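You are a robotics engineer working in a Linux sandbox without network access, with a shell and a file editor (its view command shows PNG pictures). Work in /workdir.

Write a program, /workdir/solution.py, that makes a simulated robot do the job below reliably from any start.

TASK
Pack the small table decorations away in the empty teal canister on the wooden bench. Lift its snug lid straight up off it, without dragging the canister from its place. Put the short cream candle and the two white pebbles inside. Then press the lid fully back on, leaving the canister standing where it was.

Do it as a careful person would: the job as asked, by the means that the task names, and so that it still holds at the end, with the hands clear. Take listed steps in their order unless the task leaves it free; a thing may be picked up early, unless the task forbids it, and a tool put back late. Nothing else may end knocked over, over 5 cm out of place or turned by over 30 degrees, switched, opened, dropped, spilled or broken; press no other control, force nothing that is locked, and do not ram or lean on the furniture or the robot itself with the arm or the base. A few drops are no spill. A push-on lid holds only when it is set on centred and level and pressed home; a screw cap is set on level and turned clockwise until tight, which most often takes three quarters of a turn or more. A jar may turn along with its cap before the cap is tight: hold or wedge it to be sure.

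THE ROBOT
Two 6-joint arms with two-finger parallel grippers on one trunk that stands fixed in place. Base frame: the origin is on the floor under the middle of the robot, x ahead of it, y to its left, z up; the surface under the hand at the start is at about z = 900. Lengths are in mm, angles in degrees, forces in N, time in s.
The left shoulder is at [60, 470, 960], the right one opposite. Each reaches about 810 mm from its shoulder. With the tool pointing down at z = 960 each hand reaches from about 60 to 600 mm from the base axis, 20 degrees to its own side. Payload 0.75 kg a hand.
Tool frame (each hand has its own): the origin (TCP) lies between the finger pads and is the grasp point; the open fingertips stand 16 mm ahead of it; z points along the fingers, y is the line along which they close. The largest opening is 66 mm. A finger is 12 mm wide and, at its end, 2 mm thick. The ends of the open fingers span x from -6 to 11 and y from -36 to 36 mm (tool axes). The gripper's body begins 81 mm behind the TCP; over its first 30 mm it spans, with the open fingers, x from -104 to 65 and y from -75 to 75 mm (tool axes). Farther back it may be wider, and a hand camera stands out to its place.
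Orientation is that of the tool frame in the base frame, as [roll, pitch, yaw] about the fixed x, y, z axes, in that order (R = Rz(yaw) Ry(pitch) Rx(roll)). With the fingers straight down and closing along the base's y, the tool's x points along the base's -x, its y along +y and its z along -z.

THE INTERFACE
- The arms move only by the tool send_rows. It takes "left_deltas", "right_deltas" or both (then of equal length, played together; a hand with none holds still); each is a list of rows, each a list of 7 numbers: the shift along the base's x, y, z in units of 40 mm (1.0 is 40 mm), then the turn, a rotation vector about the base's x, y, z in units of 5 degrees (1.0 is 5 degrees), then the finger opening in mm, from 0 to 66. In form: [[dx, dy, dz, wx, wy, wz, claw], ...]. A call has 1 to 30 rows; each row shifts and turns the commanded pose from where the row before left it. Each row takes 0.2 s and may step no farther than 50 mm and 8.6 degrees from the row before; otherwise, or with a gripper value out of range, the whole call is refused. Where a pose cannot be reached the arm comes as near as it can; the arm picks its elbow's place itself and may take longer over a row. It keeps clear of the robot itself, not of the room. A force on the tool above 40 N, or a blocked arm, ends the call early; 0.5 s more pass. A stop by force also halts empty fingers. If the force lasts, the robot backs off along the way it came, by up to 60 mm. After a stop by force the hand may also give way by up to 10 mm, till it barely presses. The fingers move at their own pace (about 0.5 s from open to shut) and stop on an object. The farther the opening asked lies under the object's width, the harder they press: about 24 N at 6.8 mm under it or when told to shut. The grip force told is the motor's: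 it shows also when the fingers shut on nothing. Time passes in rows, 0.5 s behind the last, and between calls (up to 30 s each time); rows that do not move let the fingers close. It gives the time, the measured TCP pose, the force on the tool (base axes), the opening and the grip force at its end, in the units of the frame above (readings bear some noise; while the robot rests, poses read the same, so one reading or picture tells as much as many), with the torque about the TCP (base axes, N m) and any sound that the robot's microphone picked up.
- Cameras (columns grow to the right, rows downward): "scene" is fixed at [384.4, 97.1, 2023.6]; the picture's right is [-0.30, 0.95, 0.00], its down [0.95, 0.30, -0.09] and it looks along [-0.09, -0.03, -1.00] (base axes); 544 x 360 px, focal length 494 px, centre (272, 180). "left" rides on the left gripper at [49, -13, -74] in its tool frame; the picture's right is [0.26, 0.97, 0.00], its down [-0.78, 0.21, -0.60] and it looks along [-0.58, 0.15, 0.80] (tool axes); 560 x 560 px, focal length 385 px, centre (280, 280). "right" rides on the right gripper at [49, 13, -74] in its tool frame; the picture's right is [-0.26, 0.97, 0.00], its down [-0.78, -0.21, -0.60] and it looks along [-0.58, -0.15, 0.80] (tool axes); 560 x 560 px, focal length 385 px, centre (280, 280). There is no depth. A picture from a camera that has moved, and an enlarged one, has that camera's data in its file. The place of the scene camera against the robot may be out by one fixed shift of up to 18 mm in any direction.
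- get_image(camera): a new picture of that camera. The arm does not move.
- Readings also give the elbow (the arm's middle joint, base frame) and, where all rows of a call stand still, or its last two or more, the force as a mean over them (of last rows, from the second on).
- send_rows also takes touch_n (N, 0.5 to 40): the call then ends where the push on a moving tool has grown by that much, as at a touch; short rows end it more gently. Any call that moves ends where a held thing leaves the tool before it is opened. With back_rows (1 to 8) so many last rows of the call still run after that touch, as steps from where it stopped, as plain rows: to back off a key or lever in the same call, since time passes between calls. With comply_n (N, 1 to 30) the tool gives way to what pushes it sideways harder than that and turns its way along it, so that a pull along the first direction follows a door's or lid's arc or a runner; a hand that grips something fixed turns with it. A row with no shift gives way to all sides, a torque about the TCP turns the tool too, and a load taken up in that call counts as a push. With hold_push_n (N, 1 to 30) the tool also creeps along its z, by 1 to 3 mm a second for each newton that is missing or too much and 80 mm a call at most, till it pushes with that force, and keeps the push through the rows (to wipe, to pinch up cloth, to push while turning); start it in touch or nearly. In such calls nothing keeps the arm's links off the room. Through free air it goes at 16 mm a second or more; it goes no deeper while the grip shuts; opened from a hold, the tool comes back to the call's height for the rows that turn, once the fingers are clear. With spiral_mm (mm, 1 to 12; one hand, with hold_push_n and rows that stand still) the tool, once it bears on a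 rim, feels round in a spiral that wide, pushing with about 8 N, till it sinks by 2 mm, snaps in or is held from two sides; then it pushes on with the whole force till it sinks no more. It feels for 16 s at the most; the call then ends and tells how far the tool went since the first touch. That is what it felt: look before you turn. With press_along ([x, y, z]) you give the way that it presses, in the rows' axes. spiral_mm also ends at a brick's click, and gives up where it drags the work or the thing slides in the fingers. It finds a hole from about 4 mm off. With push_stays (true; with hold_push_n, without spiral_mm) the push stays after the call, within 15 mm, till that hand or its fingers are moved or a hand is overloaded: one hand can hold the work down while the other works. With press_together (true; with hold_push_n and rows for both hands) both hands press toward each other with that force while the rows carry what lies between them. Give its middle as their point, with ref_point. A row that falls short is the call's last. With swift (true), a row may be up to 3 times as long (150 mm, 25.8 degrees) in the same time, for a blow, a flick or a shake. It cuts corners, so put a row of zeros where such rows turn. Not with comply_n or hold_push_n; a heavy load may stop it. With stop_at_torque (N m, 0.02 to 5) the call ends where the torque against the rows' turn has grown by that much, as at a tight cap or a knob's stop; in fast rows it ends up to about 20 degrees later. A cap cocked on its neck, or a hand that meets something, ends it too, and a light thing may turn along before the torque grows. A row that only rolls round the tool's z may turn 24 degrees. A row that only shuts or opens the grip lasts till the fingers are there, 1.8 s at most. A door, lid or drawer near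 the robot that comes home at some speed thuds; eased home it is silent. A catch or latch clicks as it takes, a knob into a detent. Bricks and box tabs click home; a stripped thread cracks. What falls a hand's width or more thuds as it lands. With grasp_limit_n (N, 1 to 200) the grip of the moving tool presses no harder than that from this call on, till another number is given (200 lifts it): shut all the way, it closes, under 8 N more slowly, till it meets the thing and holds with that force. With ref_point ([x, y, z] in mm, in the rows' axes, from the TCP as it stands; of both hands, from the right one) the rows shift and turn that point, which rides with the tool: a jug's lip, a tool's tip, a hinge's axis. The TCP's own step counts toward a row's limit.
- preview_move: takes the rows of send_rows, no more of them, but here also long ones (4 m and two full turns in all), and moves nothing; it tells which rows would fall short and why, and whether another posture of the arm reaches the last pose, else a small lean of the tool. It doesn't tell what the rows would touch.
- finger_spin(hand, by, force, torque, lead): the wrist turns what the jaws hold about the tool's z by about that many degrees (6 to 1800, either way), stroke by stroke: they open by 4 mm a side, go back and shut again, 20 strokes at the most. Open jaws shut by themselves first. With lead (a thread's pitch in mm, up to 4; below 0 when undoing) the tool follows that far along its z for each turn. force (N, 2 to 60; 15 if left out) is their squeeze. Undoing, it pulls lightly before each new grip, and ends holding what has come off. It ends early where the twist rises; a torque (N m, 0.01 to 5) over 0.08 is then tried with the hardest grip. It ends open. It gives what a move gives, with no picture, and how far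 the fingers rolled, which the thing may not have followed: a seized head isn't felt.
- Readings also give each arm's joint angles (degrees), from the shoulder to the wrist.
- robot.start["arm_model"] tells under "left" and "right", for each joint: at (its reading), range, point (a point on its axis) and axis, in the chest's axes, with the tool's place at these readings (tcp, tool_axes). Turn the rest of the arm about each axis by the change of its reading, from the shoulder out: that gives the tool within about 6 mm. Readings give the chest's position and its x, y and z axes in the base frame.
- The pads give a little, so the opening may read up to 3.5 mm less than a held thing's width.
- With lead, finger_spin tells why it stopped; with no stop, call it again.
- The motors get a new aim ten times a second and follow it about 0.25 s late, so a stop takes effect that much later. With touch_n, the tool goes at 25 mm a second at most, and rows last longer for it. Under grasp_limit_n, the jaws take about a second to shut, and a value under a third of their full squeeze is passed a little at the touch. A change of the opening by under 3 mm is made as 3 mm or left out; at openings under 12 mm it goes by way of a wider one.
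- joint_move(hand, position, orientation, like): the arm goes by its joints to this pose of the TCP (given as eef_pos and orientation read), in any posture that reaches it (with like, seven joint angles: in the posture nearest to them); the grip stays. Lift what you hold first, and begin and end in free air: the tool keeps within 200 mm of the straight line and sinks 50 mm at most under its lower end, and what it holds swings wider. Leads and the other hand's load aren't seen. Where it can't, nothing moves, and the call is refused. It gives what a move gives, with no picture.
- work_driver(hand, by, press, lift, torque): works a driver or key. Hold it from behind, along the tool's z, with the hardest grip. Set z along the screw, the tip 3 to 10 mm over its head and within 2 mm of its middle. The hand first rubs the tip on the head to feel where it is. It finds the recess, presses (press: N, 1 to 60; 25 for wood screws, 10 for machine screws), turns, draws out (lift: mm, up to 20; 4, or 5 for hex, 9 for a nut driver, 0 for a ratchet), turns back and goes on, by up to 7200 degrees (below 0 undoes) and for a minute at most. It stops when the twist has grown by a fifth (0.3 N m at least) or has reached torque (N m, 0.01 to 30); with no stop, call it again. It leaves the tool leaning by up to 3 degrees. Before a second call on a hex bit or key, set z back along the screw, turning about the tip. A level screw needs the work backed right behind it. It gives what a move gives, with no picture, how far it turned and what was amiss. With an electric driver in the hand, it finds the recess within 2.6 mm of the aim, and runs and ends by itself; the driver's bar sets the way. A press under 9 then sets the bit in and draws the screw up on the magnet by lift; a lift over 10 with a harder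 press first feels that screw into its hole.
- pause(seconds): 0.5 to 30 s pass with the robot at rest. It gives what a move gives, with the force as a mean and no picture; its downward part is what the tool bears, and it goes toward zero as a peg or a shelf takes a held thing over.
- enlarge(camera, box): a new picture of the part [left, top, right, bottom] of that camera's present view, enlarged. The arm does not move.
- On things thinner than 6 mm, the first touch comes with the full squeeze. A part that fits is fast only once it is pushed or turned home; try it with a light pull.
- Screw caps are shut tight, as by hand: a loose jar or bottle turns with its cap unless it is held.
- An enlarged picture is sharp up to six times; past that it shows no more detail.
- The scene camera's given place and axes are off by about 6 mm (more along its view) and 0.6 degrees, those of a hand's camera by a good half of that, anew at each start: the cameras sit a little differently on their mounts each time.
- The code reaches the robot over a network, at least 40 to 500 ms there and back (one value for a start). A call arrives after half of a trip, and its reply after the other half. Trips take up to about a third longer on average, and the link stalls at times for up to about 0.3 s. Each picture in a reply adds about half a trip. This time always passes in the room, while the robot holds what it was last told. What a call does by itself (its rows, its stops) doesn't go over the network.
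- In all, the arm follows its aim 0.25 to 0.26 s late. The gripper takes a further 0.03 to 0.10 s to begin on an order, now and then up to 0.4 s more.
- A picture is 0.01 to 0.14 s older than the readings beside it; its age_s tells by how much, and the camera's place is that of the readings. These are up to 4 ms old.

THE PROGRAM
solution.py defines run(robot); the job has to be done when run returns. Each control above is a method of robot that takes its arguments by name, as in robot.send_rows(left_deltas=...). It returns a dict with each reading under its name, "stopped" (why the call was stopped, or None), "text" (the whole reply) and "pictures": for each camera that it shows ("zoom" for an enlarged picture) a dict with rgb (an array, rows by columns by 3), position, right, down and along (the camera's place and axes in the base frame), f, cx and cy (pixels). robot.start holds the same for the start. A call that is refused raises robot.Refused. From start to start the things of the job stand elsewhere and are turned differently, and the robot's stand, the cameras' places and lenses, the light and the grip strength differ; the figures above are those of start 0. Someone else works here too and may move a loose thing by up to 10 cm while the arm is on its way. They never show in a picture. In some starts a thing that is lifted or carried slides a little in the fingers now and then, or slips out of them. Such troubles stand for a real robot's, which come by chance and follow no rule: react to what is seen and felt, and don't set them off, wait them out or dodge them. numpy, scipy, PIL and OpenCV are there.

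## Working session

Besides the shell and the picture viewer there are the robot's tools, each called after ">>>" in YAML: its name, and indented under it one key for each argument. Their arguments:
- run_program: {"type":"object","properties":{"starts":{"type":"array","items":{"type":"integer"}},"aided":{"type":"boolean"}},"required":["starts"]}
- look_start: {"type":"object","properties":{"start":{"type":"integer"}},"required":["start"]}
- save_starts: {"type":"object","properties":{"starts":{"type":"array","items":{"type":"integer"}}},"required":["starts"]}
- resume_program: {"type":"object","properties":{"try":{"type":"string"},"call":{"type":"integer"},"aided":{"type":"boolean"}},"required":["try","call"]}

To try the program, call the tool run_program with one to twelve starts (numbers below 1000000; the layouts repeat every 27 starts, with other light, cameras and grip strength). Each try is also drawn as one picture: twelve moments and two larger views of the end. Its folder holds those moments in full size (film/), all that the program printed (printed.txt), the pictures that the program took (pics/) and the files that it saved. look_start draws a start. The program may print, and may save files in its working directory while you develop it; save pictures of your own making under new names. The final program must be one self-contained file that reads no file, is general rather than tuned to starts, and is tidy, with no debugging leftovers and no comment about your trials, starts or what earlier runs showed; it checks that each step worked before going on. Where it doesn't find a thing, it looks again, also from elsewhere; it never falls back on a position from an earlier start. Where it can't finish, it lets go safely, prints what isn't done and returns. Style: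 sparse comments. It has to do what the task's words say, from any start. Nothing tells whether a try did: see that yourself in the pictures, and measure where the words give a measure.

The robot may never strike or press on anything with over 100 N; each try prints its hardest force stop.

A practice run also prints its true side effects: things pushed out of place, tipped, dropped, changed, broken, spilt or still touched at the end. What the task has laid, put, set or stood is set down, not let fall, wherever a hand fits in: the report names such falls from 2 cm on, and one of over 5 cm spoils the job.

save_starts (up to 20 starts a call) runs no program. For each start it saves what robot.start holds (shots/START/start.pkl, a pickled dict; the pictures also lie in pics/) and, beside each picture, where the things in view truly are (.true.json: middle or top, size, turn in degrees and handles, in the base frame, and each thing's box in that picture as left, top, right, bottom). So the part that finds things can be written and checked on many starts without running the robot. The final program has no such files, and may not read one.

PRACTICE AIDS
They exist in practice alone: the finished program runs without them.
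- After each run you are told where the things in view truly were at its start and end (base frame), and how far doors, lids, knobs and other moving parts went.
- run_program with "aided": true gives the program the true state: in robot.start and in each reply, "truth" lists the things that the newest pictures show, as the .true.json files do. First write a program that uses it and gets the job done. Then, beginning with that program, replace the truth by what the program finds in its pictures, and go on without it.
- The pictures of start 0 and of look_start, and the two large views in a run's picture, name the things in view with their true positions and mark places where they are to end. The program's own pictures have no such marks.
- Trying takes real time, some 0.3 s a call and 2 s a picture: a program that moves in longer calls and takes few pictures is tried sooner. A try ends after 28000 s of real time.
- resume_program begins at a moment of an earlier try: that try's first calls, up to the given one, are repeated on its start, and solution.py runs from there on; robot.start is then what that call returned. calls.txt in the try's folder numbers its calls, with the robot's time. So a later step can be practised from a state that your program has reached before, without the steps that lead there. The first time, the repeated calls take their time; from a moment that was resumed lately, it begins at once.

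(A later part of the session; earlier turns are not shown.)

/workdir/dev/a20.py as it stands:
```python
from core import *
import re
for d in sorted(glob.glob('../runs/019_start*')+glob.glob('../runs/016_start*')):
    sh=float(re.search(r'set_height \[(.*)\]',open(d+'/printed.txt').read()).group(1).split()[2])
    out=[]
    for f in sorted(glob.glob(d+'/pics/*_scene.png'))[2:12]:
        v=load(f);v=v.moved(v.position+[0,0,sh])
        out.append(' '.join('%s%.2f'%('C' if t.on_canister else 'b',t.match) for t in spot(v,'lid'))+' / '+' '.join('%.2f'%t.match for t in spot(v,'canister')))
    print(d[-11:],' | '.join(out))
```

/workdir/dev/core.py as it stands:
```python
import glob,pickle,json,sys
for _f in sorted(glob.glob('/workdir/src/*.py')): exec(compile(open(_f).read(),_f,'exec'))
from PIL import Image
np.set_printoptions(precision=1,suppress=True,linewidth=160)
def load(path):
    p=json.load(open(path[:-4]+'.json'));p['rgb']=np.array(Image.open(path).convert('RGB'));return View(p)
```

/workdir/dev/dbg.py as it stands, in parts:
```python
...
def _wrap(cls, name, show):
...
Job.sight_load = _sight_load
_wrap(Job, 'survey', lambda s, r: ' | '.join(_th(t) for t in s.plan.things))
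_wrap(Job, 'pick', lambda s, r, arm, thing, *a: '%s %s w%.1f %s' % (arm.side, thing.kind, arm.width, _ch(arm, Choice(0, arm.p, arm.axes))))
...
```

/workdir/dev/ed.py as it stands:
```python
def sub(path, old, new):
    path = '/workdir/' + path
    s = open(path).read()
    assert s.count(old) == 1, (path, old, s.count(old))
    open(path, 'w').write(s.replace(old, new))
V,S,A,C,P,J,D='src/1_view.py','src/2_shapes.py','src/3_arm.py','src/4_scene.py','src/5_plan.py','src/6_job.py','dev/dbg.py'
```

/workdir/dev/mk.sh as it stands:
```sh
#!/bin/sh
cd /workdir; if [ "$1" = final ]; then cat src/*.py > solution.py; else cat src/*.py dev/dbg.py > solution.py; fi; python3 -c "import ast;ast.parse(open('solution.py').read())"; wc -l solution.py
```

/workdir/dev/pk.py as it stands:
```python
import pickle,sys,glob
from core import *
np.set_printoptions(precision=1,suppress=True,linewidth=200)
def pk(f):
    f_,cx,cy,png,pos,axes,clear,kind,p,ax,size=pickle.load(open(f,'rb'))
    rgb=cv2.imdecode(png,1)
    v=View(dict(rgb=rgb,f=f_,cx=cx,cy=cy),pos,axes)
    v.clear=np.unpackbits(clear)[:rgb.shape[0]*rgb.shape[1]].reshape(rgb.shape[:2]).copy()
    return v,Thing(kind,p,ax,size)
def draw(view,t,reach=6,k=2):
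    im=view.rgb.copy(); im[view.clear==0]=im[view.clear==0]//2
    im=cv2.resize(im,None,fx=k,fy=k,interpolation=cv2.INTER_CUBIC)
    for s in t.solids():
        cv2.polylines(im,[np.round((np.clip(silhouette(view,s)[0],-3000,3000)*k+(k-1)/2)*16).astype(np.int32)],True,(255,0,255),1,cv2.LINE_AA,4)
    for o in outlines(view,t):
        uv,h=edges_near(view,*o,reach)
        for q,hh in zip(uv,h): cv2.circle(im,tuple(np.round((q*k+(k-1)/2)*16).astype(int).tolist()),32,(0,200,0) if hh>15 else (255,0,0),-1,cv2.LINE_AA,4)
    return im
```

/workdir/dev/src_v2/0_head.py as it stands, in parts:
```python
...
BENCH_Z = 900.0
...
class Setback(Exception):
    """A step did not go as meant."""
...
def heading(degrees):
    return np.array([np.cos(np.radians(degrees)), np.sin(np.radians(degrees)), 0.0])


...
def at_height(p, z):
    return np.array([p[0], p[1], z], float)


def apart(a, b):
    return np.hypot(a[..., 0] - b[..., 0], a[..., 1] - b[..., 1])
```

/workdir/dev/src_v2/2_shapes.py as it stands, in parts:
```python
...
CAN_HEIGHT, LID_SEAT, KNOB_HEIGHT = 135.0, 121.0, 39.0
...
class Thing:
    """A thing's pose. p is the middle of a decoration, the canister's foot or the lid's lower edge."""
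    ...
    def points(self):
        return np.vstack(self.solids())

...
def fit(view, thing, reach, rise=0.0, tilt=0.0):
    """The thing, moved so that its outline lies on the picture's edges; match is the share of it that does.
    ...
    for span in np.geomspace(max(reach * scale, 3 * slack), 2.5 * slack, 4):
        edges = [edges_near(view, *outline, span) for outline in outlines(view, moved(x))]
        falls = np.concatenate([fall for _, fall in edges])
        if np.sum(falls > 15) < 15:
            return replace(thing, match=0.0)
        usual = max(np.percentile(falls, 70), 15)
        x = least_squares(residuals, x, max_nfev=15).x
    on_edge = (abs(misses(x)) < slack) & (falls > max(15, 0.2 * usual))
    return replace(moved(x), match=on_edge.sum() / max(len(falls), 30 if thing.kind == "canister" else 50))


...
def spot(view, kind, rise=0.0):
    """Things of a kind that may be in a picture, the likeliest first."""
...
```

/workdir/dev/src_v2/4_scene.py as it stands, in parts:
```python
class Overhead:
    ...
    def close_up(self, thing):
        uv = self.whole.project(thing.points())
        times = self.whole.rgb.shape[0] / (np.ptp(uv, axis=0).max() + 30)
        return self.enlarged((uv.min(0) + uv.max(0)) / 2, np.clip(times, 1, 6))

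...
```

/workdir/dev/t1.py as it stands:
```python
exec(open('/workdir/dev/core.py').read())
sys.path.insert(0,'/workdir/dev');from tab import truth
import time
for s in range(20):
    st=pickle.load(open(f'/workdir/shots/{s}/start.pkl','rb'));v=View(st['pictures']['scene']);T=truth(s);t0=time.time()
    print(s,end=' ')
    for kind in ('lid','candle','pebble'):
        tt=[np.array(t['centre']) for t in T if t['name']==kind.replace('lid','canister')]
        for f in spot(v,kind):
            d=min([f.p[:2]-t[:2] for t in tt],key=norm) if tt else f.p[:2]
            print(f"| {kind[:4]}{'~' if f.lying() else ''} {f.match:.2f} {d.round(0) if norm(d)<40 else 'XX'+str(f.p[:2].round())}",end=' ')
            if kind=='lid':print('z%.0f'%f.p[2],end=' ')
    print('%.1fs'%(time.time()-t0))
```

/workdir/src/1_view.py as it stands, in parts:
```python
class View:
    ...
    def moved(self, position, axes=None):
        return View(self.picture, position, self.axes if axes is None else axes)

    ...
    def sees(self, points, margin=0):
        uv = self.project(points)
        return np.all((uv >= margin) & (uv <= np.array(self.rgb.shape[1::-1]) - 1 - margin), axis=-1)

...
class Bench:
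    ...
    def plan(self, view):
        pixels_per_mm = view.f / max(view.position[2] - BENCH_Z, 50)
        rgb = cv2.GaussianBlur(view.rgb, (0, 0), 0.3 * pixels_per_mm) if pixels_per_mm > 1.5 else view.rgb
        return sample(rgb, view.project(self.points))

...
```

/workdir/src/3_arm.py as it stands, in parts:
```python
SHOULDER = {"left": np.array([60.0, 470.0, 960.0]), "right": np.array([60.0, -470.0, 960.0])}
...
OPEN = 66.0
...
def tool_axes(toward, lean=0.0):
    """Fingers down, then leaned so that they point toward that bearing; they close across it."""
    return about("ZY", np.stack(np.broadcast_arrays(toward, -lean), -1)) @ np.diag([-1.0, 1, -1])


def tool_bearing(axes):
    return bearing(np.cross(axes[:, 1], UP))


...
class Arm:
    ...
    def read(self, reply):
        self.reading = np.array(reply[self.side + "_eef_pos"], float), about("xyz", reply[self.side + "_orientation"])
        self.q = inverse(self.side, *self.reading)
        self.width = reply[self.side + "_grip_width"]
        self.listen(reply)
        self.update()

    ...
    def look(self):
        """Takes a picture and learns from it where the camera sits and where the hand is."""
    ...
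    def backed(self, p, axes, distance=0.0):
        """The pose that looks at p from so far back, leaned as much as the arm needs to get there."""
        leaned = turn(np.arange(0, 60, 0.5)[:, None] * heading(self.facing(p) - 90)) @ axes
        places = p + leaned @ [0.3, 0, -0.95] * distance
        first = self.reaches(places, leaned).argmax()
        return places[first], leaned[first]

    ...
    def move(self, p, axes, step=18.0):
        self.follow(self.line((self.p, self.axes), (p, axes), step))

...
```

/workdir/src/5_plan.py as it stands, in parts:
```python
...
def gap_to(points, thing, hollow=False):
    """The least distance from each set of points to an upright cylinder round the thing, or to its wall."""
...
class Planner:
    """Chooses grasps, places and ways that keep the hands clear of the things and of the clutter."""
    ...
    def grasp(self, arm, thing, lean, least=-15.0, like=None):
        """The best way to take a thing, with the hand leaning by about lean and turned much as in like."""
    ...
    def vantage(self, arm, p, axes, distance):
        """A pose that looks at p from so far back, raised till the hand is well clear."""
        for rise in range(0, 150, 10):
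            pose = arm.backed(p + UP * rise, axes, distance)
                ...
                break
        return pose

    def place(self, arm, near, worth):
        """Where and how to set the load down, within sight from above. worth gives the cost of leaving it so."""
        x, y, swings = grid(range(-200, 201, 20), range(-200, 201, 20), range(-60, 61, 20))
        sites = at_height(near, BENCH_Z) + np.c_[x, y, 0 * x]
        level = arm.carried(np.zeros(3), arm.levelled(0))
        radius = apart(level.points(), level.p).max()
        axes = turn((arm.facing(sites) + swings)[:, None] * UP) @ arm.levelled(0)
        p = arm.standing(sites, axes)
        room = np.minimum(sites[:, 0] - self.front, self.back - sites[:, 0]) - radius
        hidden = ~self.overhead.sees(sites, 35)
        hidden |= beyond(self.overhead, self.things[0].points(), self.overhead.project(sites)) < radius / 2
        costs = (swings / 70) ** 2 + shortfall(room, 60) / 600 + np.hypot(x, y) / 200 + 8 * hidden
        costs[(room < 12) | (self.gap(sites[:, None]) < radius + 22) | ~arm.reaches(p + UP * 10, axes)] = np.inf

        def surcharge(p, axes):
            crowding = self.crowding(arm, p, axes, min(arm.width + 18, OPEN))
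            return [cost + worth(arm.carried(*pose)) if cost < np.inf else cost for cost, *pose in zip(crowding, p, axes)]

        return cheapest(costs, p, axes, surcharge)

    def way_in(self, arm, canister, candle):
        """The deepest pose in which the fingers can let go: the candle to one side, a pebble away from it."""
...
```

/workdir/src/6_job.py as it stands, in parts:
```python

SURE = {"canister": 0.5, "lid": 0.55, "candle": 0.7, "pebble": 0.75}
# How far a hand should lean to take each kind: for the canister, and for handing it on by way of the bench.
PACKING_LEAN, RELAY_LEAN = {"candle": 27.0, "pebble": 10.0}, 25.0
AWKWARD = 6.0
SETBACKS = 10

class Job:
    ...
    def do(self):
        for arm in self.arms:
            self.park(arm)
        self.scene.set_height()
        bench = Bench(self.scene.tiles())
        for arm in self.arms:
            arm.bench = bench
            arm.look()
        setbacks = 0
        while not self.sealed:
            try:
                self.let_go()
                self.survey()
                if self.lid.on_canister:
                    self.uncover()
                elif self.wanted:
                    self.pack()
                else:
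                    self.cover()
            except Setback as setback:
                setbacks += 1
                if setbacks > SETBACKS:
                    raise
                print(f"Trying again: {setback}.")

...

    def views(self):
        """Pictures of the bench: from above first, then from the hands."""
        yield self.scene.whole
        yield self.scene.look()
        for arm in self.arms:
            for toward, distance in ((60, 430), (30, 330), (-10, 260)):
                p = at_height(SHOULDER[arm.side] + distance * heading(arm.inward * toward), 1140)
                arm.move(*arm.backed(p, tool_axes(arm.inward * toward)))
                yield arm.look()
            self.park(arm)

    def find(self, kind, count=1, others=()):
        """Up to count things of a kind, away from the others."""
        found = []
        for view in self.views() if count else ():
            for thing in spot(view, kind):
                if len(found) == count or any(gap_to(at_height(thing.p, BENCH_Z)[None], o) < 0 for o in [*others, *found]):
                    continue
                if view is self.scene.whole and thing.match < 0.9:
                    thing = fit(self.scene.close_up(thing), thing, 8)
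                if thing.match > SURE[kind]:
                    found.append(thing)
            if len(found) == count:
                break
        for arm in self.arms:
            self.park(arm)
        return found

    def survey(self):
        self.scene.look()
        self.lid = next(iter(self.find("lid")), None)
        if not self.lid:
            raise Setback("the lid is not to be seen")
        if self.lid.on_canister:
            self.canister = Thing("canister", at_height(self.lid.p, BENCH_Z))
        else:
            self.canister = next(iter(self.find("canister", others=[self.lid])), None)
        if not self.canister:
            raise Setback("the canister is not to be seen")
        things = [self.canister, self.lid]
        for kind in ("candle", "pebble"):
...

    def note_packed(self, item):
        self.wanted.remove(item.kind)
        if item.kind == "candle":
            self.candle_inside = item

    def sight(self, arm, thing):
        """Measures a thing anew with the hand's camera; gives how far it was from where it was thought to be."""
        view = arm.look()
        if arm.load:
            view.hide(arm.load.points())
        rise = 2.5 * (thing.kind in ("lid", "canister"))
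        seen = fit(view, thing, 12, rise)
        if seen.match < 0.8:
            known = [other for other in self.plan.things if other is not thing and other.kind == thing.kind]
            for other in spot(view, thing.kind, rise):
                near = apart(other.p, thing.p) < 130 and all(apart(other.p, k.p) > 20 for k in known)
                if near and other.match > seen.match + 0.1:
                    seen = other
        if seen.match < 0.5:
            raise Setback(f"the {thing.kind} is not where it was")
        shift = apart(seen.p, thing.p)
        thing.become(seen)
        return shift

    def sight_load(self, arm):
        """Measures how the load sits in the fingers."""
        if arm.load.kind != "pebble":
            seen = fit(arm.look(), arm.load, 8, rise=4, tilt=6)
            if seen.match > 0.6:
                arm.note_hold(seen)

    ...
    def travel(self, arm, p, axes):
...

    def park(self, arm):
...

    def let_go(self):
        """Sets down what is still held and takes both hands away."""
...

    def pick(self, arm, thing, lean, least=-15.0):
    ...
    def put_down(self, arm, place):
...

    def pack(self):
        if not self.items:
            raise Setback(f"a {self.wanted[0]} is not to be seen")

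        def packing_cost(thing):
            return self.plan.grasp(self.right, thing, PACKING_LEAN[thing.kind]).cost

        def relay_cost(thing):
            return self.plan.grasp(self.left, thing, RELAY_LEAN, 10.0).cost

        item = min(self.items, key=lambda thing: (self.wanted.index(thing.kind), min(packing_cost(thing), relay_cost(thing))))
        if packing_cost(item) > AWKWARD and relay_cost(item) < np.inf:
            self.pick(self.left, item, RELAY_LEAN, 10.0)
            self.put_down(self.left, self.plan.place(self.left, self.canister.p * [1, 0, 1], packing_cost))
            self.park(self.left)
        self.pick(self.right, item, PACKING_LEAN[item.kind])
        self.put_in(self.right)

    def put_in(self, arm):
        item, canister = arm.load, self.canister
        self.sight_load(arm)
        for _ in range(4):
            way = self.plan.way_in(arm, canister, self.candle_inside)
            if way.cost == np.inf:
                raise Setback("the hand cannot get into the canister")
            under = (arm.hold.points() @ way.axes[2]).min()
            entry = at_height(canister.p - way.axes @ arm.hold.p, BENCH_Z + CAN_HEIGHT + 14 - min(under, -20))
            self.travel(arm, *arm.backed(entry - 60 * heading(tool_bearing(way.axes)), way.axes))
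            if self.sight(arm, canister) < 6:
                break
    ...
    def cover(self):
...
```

```bash
cd /workdir/dev; python3 - <<'EOF'
from ed import *
sub(S, '''    return replace(moved(x), match=on_edge.sum() / max(len(falls), 30 if thing.kind == "canister" else 50))
''', '''    match = on_edge.sum() / max(len(falls), 30 if thing.kind == "canister" else 50)
    knob = on_edge[len(falls) - len(edges[-1][1]):]
    if thing.kind == "lid" and len(knob) > 15:
        match = min(match, 0.3 + knob.mean())
    return replace(moved(x), match=match)
''')
EOF
python3 a20.py; cat > a22.py <<'EOF'
from pk import *
for d in sorted(glob.glob('../runs/01[6-9]_start*')):
  o=[]
  for f in sorted(glob.glob(d+'/fit*_lid.jpg')+glob.glob(d+'/fit*_held.jpg')):
    v,t=pk(f.rsplit('_',1)[0]+'.pkl')
    if t.kind!='lid': continue
    t.on_canister='held' not in f and t.p[2]>1000
    o.append(('h' if 'held' in f else '')+'%.2f'%fit(v,t,8,3).match)
  print(d[-11:],' '.join(o))
EOF
python3 a22.py
```

```text
/016_start0 C0.97 / 0.64 | C0.97 / 0.66
016_start12 C1.00 b0.46 / 0.87 | b1.00 / 1.00 | b1.00 / 1.00 | b1.00 /  | b1.00 /  | b1.00 /  | b1.00 /  | b1.00 /  | b1.00 / 
/016_start3 C1.00 / 0.64
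/016_start8 C0.97 / 0.55 | b0.98 / 0.64 | b0.98 / 0.63 | b0.99 / 0.63 | b0.98 / 0.63 | b1.00 / 0.63 | b1.00 / 0.64 | b0.98 / 0.64 | C0.93 / 0.52 | b0.96 / 0.64
/019_start0 C0.97 / 0.64 | C0.97 / 0.66 | b0.96 / 0.99 | b0.94 / 0.96 | b0.94 / 0.95 | b0.95 / 0.94
/019_start1 C1.00 / 0.71 | b1.00 / 0.91 | b1.00 / 0.91 | b1.00 / 0.86 | b1.00 / 0.95
/019_start3 C1.00 / 0.64 | b1.00 / 0.94 | b1.00 / 0.81 | b1.00 / 0.81 | b1.00 / 0.81
/019_start4 C0.87 / 0.59 | b0.93 / 0.62 | b0.95 / 0.62 | b0.93 / 0.63 | b0.94 / 0.63 | b0.96 / 0.65
/019_start6 C0.99 / 0.64 | b1.00 / 1.00 | b1.00 / 1.00 | b1.00 / 1.00 | b1.00 / 0.99 | b1.00 / 0.98 | b1.00 / 0.99
/019_start9 C0.99 / 0.70 |  / 0.87 |  / 0.88 |  / 0.85 |  / 0.85 |  / 0.84 |  / 0.83 |  / 0.84 |  / 0.84 |  / 0.84Traceback (most recent call last):
  File "/workdir/dev/a22.py", line 8, in <module>
    o.append(('h' if 'held' in f else '')+'%.2f'%fit(v,t,8,3).match)
                                                 ~~~^^^^^^^^^
  File "/workdir/src/2_shapes.py", line 126, in fit
    scale = view.f / norm(thing.solids()[-1].mean(0) - view.position)
                          ~~~~~~~~~~~~^^
  File "/workdir/src/2_shapes.py", line 47, in solids
    return [self.p + (points * self.size) @ self.axes.T for points, _ in self.shapes()]
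                                                                         ~~~~~~~~~~~^^
  File "/workdir/src/2_shapes.py", line 44, in shapes
    return [(CAN - UP * LID_SEAT, cool)] * self.on_canister + SHAPES[self.kind]
           ~~~~~~~~~~~~~~~~~~~~~~~~~~~~~~^~~~~~~~~~~~~~~~~~
TypeError: can't multiply sequence by non-int of type 'numpy.bool'
```

```bash
cd /workdir/dev; sed -i "s/t.on_canister='held' not in f and t.p\[2\]>1000/t.on_canister=bool('held' not in f and t.p[2]>1000)/" a22.py; python3 a22.py; python3 t1.py
```

```text
/016_start0 0.96 0.95
016_start12 1.00 1.00 h1.00 1.00 1.00 1.00 1.00 h1.00 0.97
/016_start3 0.96 0.95
/016_start8 0.97 0.95 h0.89 0.95 0.96 h0.91 0.97 0.94 h0.91 0.94 0.95 h0.89 0.93
/017_start0 
017_start15 
/017_start3 
/017_start8 
/018_start0 0.96 0.94 h0.93 0.96 0.96 h0.91 0.95 0.96 0.95 h0.91 0.98 0.96 h0.91 0.93 0.96 0.96 h0.91 0.95 0.96 h0.91 0.96
/018_start1 0.98 0.95 h0.79 0.97 0.96 h0.76 0.95 0.97 0.95 h0.61 0.97 0.95 h0.75 0.97 0.95 h0.75 0.97 0.96 h0.81
018_start15 1.00 1.00 h1.00 1.00 1.00 h1.00 1.00 1.00 1.00 h1.00 1.00 1.00 h1.00 1.00 1.00 1.00 h1.00 1.00 1.00 h1.00 1.00
/018_start3 0.95 0.95 h0.74 0.97 0.96 h0.72 0.93 0.96 0.95 h0.73 0.97 0.96 h0.71 0.92 0.95 0.95 h0.74 0.96 0.96 h0.74 0.96
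/019_start0 0.96 0.94 h0.91 0.96 0.96 h0.91 0.95
/019_start1 0.96 0.95 h0.79 0.97 0.97 h0.76 0.93
/019_start3 0.95 0.95 h0.79 0.97 0.96 h0.72 0.95
/019_start4 0.97 0.96 h0.88 0.98 0.96 h0.90 0.96
/019_start6 0.96 0.95 h0.92 0.96 0.95 h0.90 0.95
/019_start9 0.96 0.95 h0.86
0 | lid 0.78 [-1.  9.] z1021 | cand 0.89 [1. 9.] | cand~ 0.46 XX[485. 607.] | pebb 1.00 [-2.  9.] | pebb 1.00 [-0.  8.] | pebb 0.53 XX[472. 365.] 1.7s
1 | lid 0.96 [-15.  -2.] z1021 | cand 1.00 [-14.  -1.] | cand~ 0.63 XX[305. 159.] | cand~ 0.59 XX[ 309. -620.] | pebb 1.00 [-15.  -2.] | pebb 1.00 [-16.  -1.] | pebb 0.53 XX[568. 177.] | pebb 0.47 XX[224. 612.] 1.4s
2 | lid 1.00 [11.  4.] z1021 | cand 1.00 [13. 11.] | cand~ 0.47 XX[206. 591.] | cand~ 0.46 XX[349. 555.] | pebb 1.00 [12.  8.] | pebb 1.00 [ 8. 10.] | pebb 0.56 XX[ 573. -553.] | pebb 0.52 XX[488. 248.] | pebb 0.48 XX[230. 609.] 1.5s
3 | lid 0.99 [-8. -0.] z1021 | cand 0.99 [-16.  -2.] | cand~ 0.46 XX[ 210. -612.] | pebb 1.00 [-15.  -2.] | pebb 1.00 [-12.  -1.] | pebb 0.63 XX[ 645. -450.] | pebb 0.55 XX[ 557. -447.] | pebb 0.51 XX[393. 334.] 1.7s
4 | lid 0.93 [ -6. -10.] z1021 | cand 0.78 [-1. -9.] | cand~ 0.50 XX[632. 600.] | cand~ 0.49 XX[ 598. -324.] | pebb 1.00 [ -3. -10.] | pebb 1.00 [-3. -8.] | pebb 0.67 XX[ 604. -554.] | pebb 0.52 XX[487. 240.] 1.5s
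5 | lid 0.96 [ 2. -6.] z1021 | cand 1.00 [ 1. -4.] | cand~ 0.66 XX[340. 536.] | cand~ 0.45 XX[635. 276.] | pebb 1.00 [ 0. -3.] | pebb 1.00 [-1. -5.] | pebb 0.52 XX[435.  29.] 1.5s
6 | lid 0.98 [  5. -10.] z1021 | cand 0.97 [ 6. -8.] | cand~ 0.58 XX[586. 607.] | cand~ 0.47 XX[486. 594.] | pebb 1.00 [ 4. -8.] | pebb 1.00 [ 4. -8.] | pebb 0.51 XX[601. 598.] | pebb 0.51 XX[460.  91.] 1.4s
7 | lid 0.99 [1. 4.] z1021 | cand 1.00 [3. 7.] | pebb 1.00 [2. 6.] | pebb 1.00 [2. 7.] | pebb 0.52 XX[ 693. -474.] | pebb 0.51 XX[503. 414.] 1.6s
8 | lid 0.96 [-8. 18.] z1021 | cand 0.77 [-6. 21.] | cand~ 0.47 XX[ 635. -127.] | pebb 1.00 [-6. 23.] | pebb 1.00 [-7. 19.] | pebb 0.53 XX[424. 192.] | pebb 0.52 XX[649. -47.] 1.3s
9 | lid 0.77 XX[ 485. -154.] z1021 | cand 0.89 [ -4. -12.] | cand~ 0.46 XX[699. -68.] | pebb 1.00 [ -4. -12.] | pebb 1.00 [ -4. -13.] | pebb 0.53 XX[592. 230.] | pebb 0.49 XX[335. 111.] 1.3s
10 | lid 1.00 [-16. -12.] z1021 | cand 0.94 [-12.  -8.] | cand~ 0.52 XX[ 672. -349.] | pebb 1.00 [-14.  -6.] | pebb 1.00 [-15.  -8.] | pebb 0.52 XX[484. 286.] 1.3s
11 | lid 0.97 [  8. -13.] z1021 | cand 1.00 [ 13. -12.] | cand~ 0.57 XX[ 648. -221.] | pebb 1.00 [  9. -12.] | pebb 1.00 [  9. -13.] | pebb 0.52 XX[454. 324.] | pebb 0.51 XX[279. 467.] 1.6s
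12 | lid 0.76 [-24.  -0.] z1021 | lid 0.55 [ 24. -13.] z900 | cand 1.00 [-25.  -3.] | cand~ 0.48 XX[ 565. -307.] | cand 0.47 XX[461. 496.] | cand~ 0.46 XX[377. 565.] | pebb 1.00 [-27.  -4.] | pebb 1.00 [-25.  -4.] | pebb 0.70 XX[ 617. -604.] | pebb 0.64 XX[ 544. -576.] | pebb 0.54 XX[379. 126.] 2.0s
13 | lid 0.97 [ 8. -4.] z1021 | cand 1.00 [ 8. -3.] | cand~ 0.47 XX[217. 208.] | pebb 1.00 [ 7. -3.] | pebb 1.00 [ 7. -4.] | pebb 0.55 XX[ 691. -546.] | pebb 0.51 XX[532. 184.] 1.7s
14 | lid 1.00 [3. 9.] z1021 | cand 1.00 [ 3. 14.] | pebb 1.00 [ 1. 12.] | pebb 1.00 [ 1. 13.] | pebb 0.52 XX[476. 167.] 1.3s
15 | lid 0.99 [  6. -10.] z1021 | cand 1.00 [ 5. -7.] | cand 0.47 XX[470. 540.] | pebb 1.00 [ 4. -9.] | pebb 1.00 [ 4. -6.] | pebb 0.57 XX[ 567. -572.] | pebb 0.54 XX[449.  94.] | pebb 0.54 XX[ 655. -593.] 1.5s
16 | lid 0.60 [8. 4.] z1021 | cand 0.98 [6. 1.] | pebb 1.00 [7. 1.] | pebb 1.00 [5. 1.] | pebb 0.74 XX[243. 295.] | pebb 0.53 XX[455. 135.] | pebb 0.51 XX[ 704. -255.] 1.4s
17 | lid 0.83 [-7.  6.] z1021 | cand 0.97 [-5.  6.] | pebb 1.00 [-8.  4.] | pebb 1.00 [-6.  5.] | pebb 0.52 XX[376. 303.] 1.5s
18 | lid 0.93 [17. 10.] z1021 | cand 0.91 [18. 16.] | cand~ 0.57 XX[206. 602.] | cand~ 0.50 XX[ 650. -530.] | pebb 1.00 [16. 12.] | pebb 1.00 [16. 14.] | pebb 0.62 XX[ 631. -527.] | pebb 0.53 XX[487. 284.] 1.2s
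19 | lid 0.97 [ 9. -2.] z1021 | cand 0.99 [8. 0.] | pebb 1.00 [ 7. -1.] | pebb 1.00 [6. 1.] | pebb 0.50 XX[444. -23.] 1.5s
```

```bash
cd /workdir/dev; python3 - <<'EOF'
from ed import *
s=open('/workdir/'+J).read()
a=s.index('    def views(self):'); b=s.index('    def note_packed(')
s=s[:a]+'''    def views(self):
        """Pictures of the bench: from above first, then from the hands."""
        yield self.scene.whole
        yield self.scene.look()
        for arm in self.arms:
            arm.grip = OPEN
            for toward, distance in ((65, 460), (45, 500), (22, 400), (-10, 300)):
                p = at_height(SHOULDER[arm.side] + distance * heading(arm.inward * toward), 1140)
                arm.move(*arm.backed(p, tool_axes(arm.inward * toward)))
                yield arm.look()
            self.park(arm)

    def find(self, kind, count, others, remembered):
        """Up to count things of a kind, away from the others. Remembered ones make up for any hidden from above."""
        found = []

        def wanted(thing):
            foot = at_height(thing.p, BENCH_Z)[None]
            return len(found) < count and all(gap_to(foot, other) > 0 for other in others + found)

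        for view in self.views() if count else ():
            for thing in filter(wanted, spot(view, kind)):
                if view is self.scene.whole and thing.match < 0.9:
                    thing = fit(self.scene.close_up(thing), thing, 8)
                if thing.match > SURE[kind]:
                    found.append(thing)
            for thing in filter(wanted, [thing for thing in remembered if thing.kind == kind]):
                found.append(thing)
            if len(found) == count:
                break
        for arm in self.arms:
            self.park(arm)
        return found

    def survey(self, remembered):
        self.scene.look()
        things = self.find("lid", 1, [], remembered)
        if not things:
            raise Setback("the lid is not to be seen")
        if things[0].on_canister:
            things.append(Thing("canister", at_height(things[0].p, BENCH_Z)))
        else:
            things += self.find("canister", 1, things, remembered)
        if len(things) < 2:
            raise Setback("the canister is not to be seen")
        for kind in ("candle", "pebble"):
            things += self.find(kind, self.wanted.count(kind), things, remembered)
        self.lid, self.canister, *items = things
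        # What slipped away over the open canister and is nowhere on the bench has fallen in.
        for item in self.items:
            gone = self.wanted.count(item.kind) > sum(seen.kind == item.kind for seen in items)
            if gone and apart(item.p, self.canister.p) < 75 and item.p[2] > BENCH_Z + 70:
                self.note_packed(item)
        self.items = items
        self.plan = self.plan or Planner(self.scene.whole, things, self.arms)
        self.plan.things = things

'''+s[b:]
open('/workdir/'+J,'w').write(s)
sub(J,'''        setbacks = 0
        while not self.sealed:
            try:
                self.let_go()
                self.survey()
''','''        setbacks, remembered = 0, []
        while not self.sealed:
            try:
                self.let_go()
                self.survey(remembered)
''')
sub(J,'''                    self.cover()
            except Setback as setback:
                setbacks += 1
''','''                    self.cover()
                remembered = self.plan.things
            except Setback as setback:
                setbacks, remembered = setbacks + 1, []
''')
sub(J,'SURE = {"canister": 0.5, "lid": 0.55, "candle": 0.7, "pebble": 0.75}','SURE = {"canister": 0.5, "lid": 0.6, "candle": 0.7, "pebble": 0.8}')
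sub(J,'rise = 2.5 * (thing.kind in ("lid", "canister"))','rise = 2.5 * (thing.kind != "pebble")')
sub(J,'''            seen = fit(arm.look(), arm.load, 8, rise=4, tilt=6)
''','''            view = arm.look()
            seen = max(fit(view, arm.load, 3, 2, 2), fit(view, arm.load, 8, 4, 6), key=lambda thing: thing.match)
''')
sub(P,'self.things[0].points()','canister.points()')
sub(P,'''        hidden = ~self.overhead.sees(sites, 35)
''','''        canister = next(thing for thing in self.things if thing.kind == "canister")
        hidden = ~self.overhead.sees(sites, 35)
''')
sub(J,'''# How far a hand should lean to take each kind: for the canister, and for handing it on by way of the bench.
PACKING_LEAN, RELAY_LEAN = {"candle": 27.0, "pebble": 10.0}, 25.0
AWKWARD = 6.0
''','''# How far each hand should lean to take each kind; the left one has farther to reach afterwards.
LEAN = {"right": {"candle": 27.0, "pebble": 10.0}, "left": {"candle": 30.0, "pebble": 25.0}}
LEAST_LEAN = {"right": -15.0, "left": 10.0}
# Costs of a plan beyond which the other hand is asked.
AWKWARD_GRASP, AWKWARD_ENTRY = 4.0, 14.5
''')
s=open('/workdir/'+J).read()
a=s.index('    def pack(self):'); b=s.index('    def put_in(')
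s=s[:a]+'''    def pack(self):
        """Packs one item. Where the left hand cannot reach into the canister, it leaves the item for the right one."""
        if not self.items:
            raise Setback(f"a {self.wanted[0]} is not to be seen")

        def leans(arm, thing):
            return LEAN[arm.side][thing.kind], LEAST_LEAN[arm.side]

        def cost(arm, thing):
            return self.plan.grasp(arm, thing, *leans(arm, thing)).cost + AWKWARD_GRASP * (arm is self.left)

        first = [item for item in self.items if item.kind == self.items[0].kind]
        arm, item = min(product(self.arms, first), key=lambda choice: cost(*choice))
        self.pick(arm, item, *leans(arm, item))
        self.sight_load(arm)
        if arm is self.left and self.plan.way_in(arm, self.canister, self.candle_inside).cost > AWKWARD_ENTRY:
            self.put_down(arm, self.plan.place(arm, self.canister.p * [1, 0, 1], lambda left: cost(self.right, left)))
            self.park(arm)
            arm = self.right
            self.pick(arm, item, *leans(arm, item))
            self.sight_load(arm)
        self.put_in(arm)

'''+s[b:]
open('/workdir/'+J,'w').write(s)
sub(J,'''        item, canister = arm.load, self.canister
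        self.sight_load(arm)
''','''        item, canister = arm.load, self.canister
''')
sub(D,"_wrap(Job, 'survey', lambda s, r:","_wrap(Job, 'survey', lambda s, r, *a:")
EOF
sed -n '/def put_in/,/def cover/p' ../src/6_job.py; ./mk.sh
```

```text
    def put_in(self, arm):
        item, canister = arm.load, self.canister
        for _ in range(4):
            way = self.plan.way_in(arm, canister, self.candle_inside)
            if way.cost == np.inf:
                raise Setback("the hand cannot get into the canister")
            under = (arm.hold.points() @ way.axes[2]).min()
            entry = at_height(canister.p - way.axes @ arm.hold.p, BENCH_Z + CAN_HEIGHT + 14 - min(under, -20))
            self.travel(arm, *arm.backed(entry - 60 * heading(tool_bearing(way.axes)), way.axes))
            if self.sight(arm, canister) < 6:
                break
        way = self.plan.way_in(arm, canister, self.candle_inside)
        entry = arm.backed(at_height(canister.p - way.axes @ arm.hold.p, entry[2]), way.axes)
        arm.move(*entry, step=10)
        halfway = arm.backed(way.p + UP * 25, way.axes)
        arm.move(*halfway, step=6)
        if not arm.lower(way.p, way.axes, step=5) and item.p[2] > BENCH_Z + CAN_HEIGHT - 12:
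            raise Setback(f"the {item.kind} does not go into the canister")
        held = arm.width
        for _ in range(3):
            arm.release(held + 7)
            arm.set_grip(held - 12)
            if arm.width < held - 8:
                break
            # It lies on the others, still between the fingers.
            arm.set_grip(held + 7)
            arm.move(*arm.backed(arm.p + UP * 10, way.axes), step=5)
        self.note_packed(item)
        self.items.remove(item)
        self.plan.things.remove(item)
        arm.move(*halfway, step=8)
        arm.move(*entry, step=10)

    def cover(self):
1297 solution.py
```

```bash
cd /workdir/dev; python3 - <<'EOF'
from ed import *
s=open('/workdir/'+J).read()
a=s.index('        item, canister = arm.load, self.canister'); b=s.index('        halfway = arm.backed(way.p')
s=s[:a]+'''        item, canister, shift = arm.load, self.canister, np.inf
        for _ in range(4):
            way = self.plan.way_in(arm, canister, self.candle_inside)
            if way.cost == np.inf:
                raise Setback("the hand cannot get into the canister")
            under = min((arm.hold.points() @ way.axes[2]).min(), -20)
            entry = arm.backed(at_height(canister.p - way.axes @ arm.hold.p, BENCH_Z + CAN_HEIGHT + 16 - under), way.axes)
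            if shift < 6:
                break
            self.travel(arm, *self.plan.vantage(arm, entry[0] - 60 * heading(tool_bearing(way.axes)), way.axes, 0))
            shift = self.sight(arm, canister)
        else:
            raise Setback("the canister does not stay in place")
        self.travel(arm, *entry)
'''+s[b:]
open('/workdir/'+J,'w').write(s)
EOF
./mk.sh
cat > rep.sh <<'EOF'
#!/bin/sh
# brief report of runs
for d in "$@"; do echo "== $d"; grep -E "Trying|Stopped|Not done|END|>>|NOREG|way_in|pick|place" $d/printed.txt | grep -v "^ *!!" | awk '/way_in/{w=$0;next} {if(w)print w;w="";print}' | cut -c1-130; done
EOF
chmod +x rep.sh
```

```text
1298 solution.py
```

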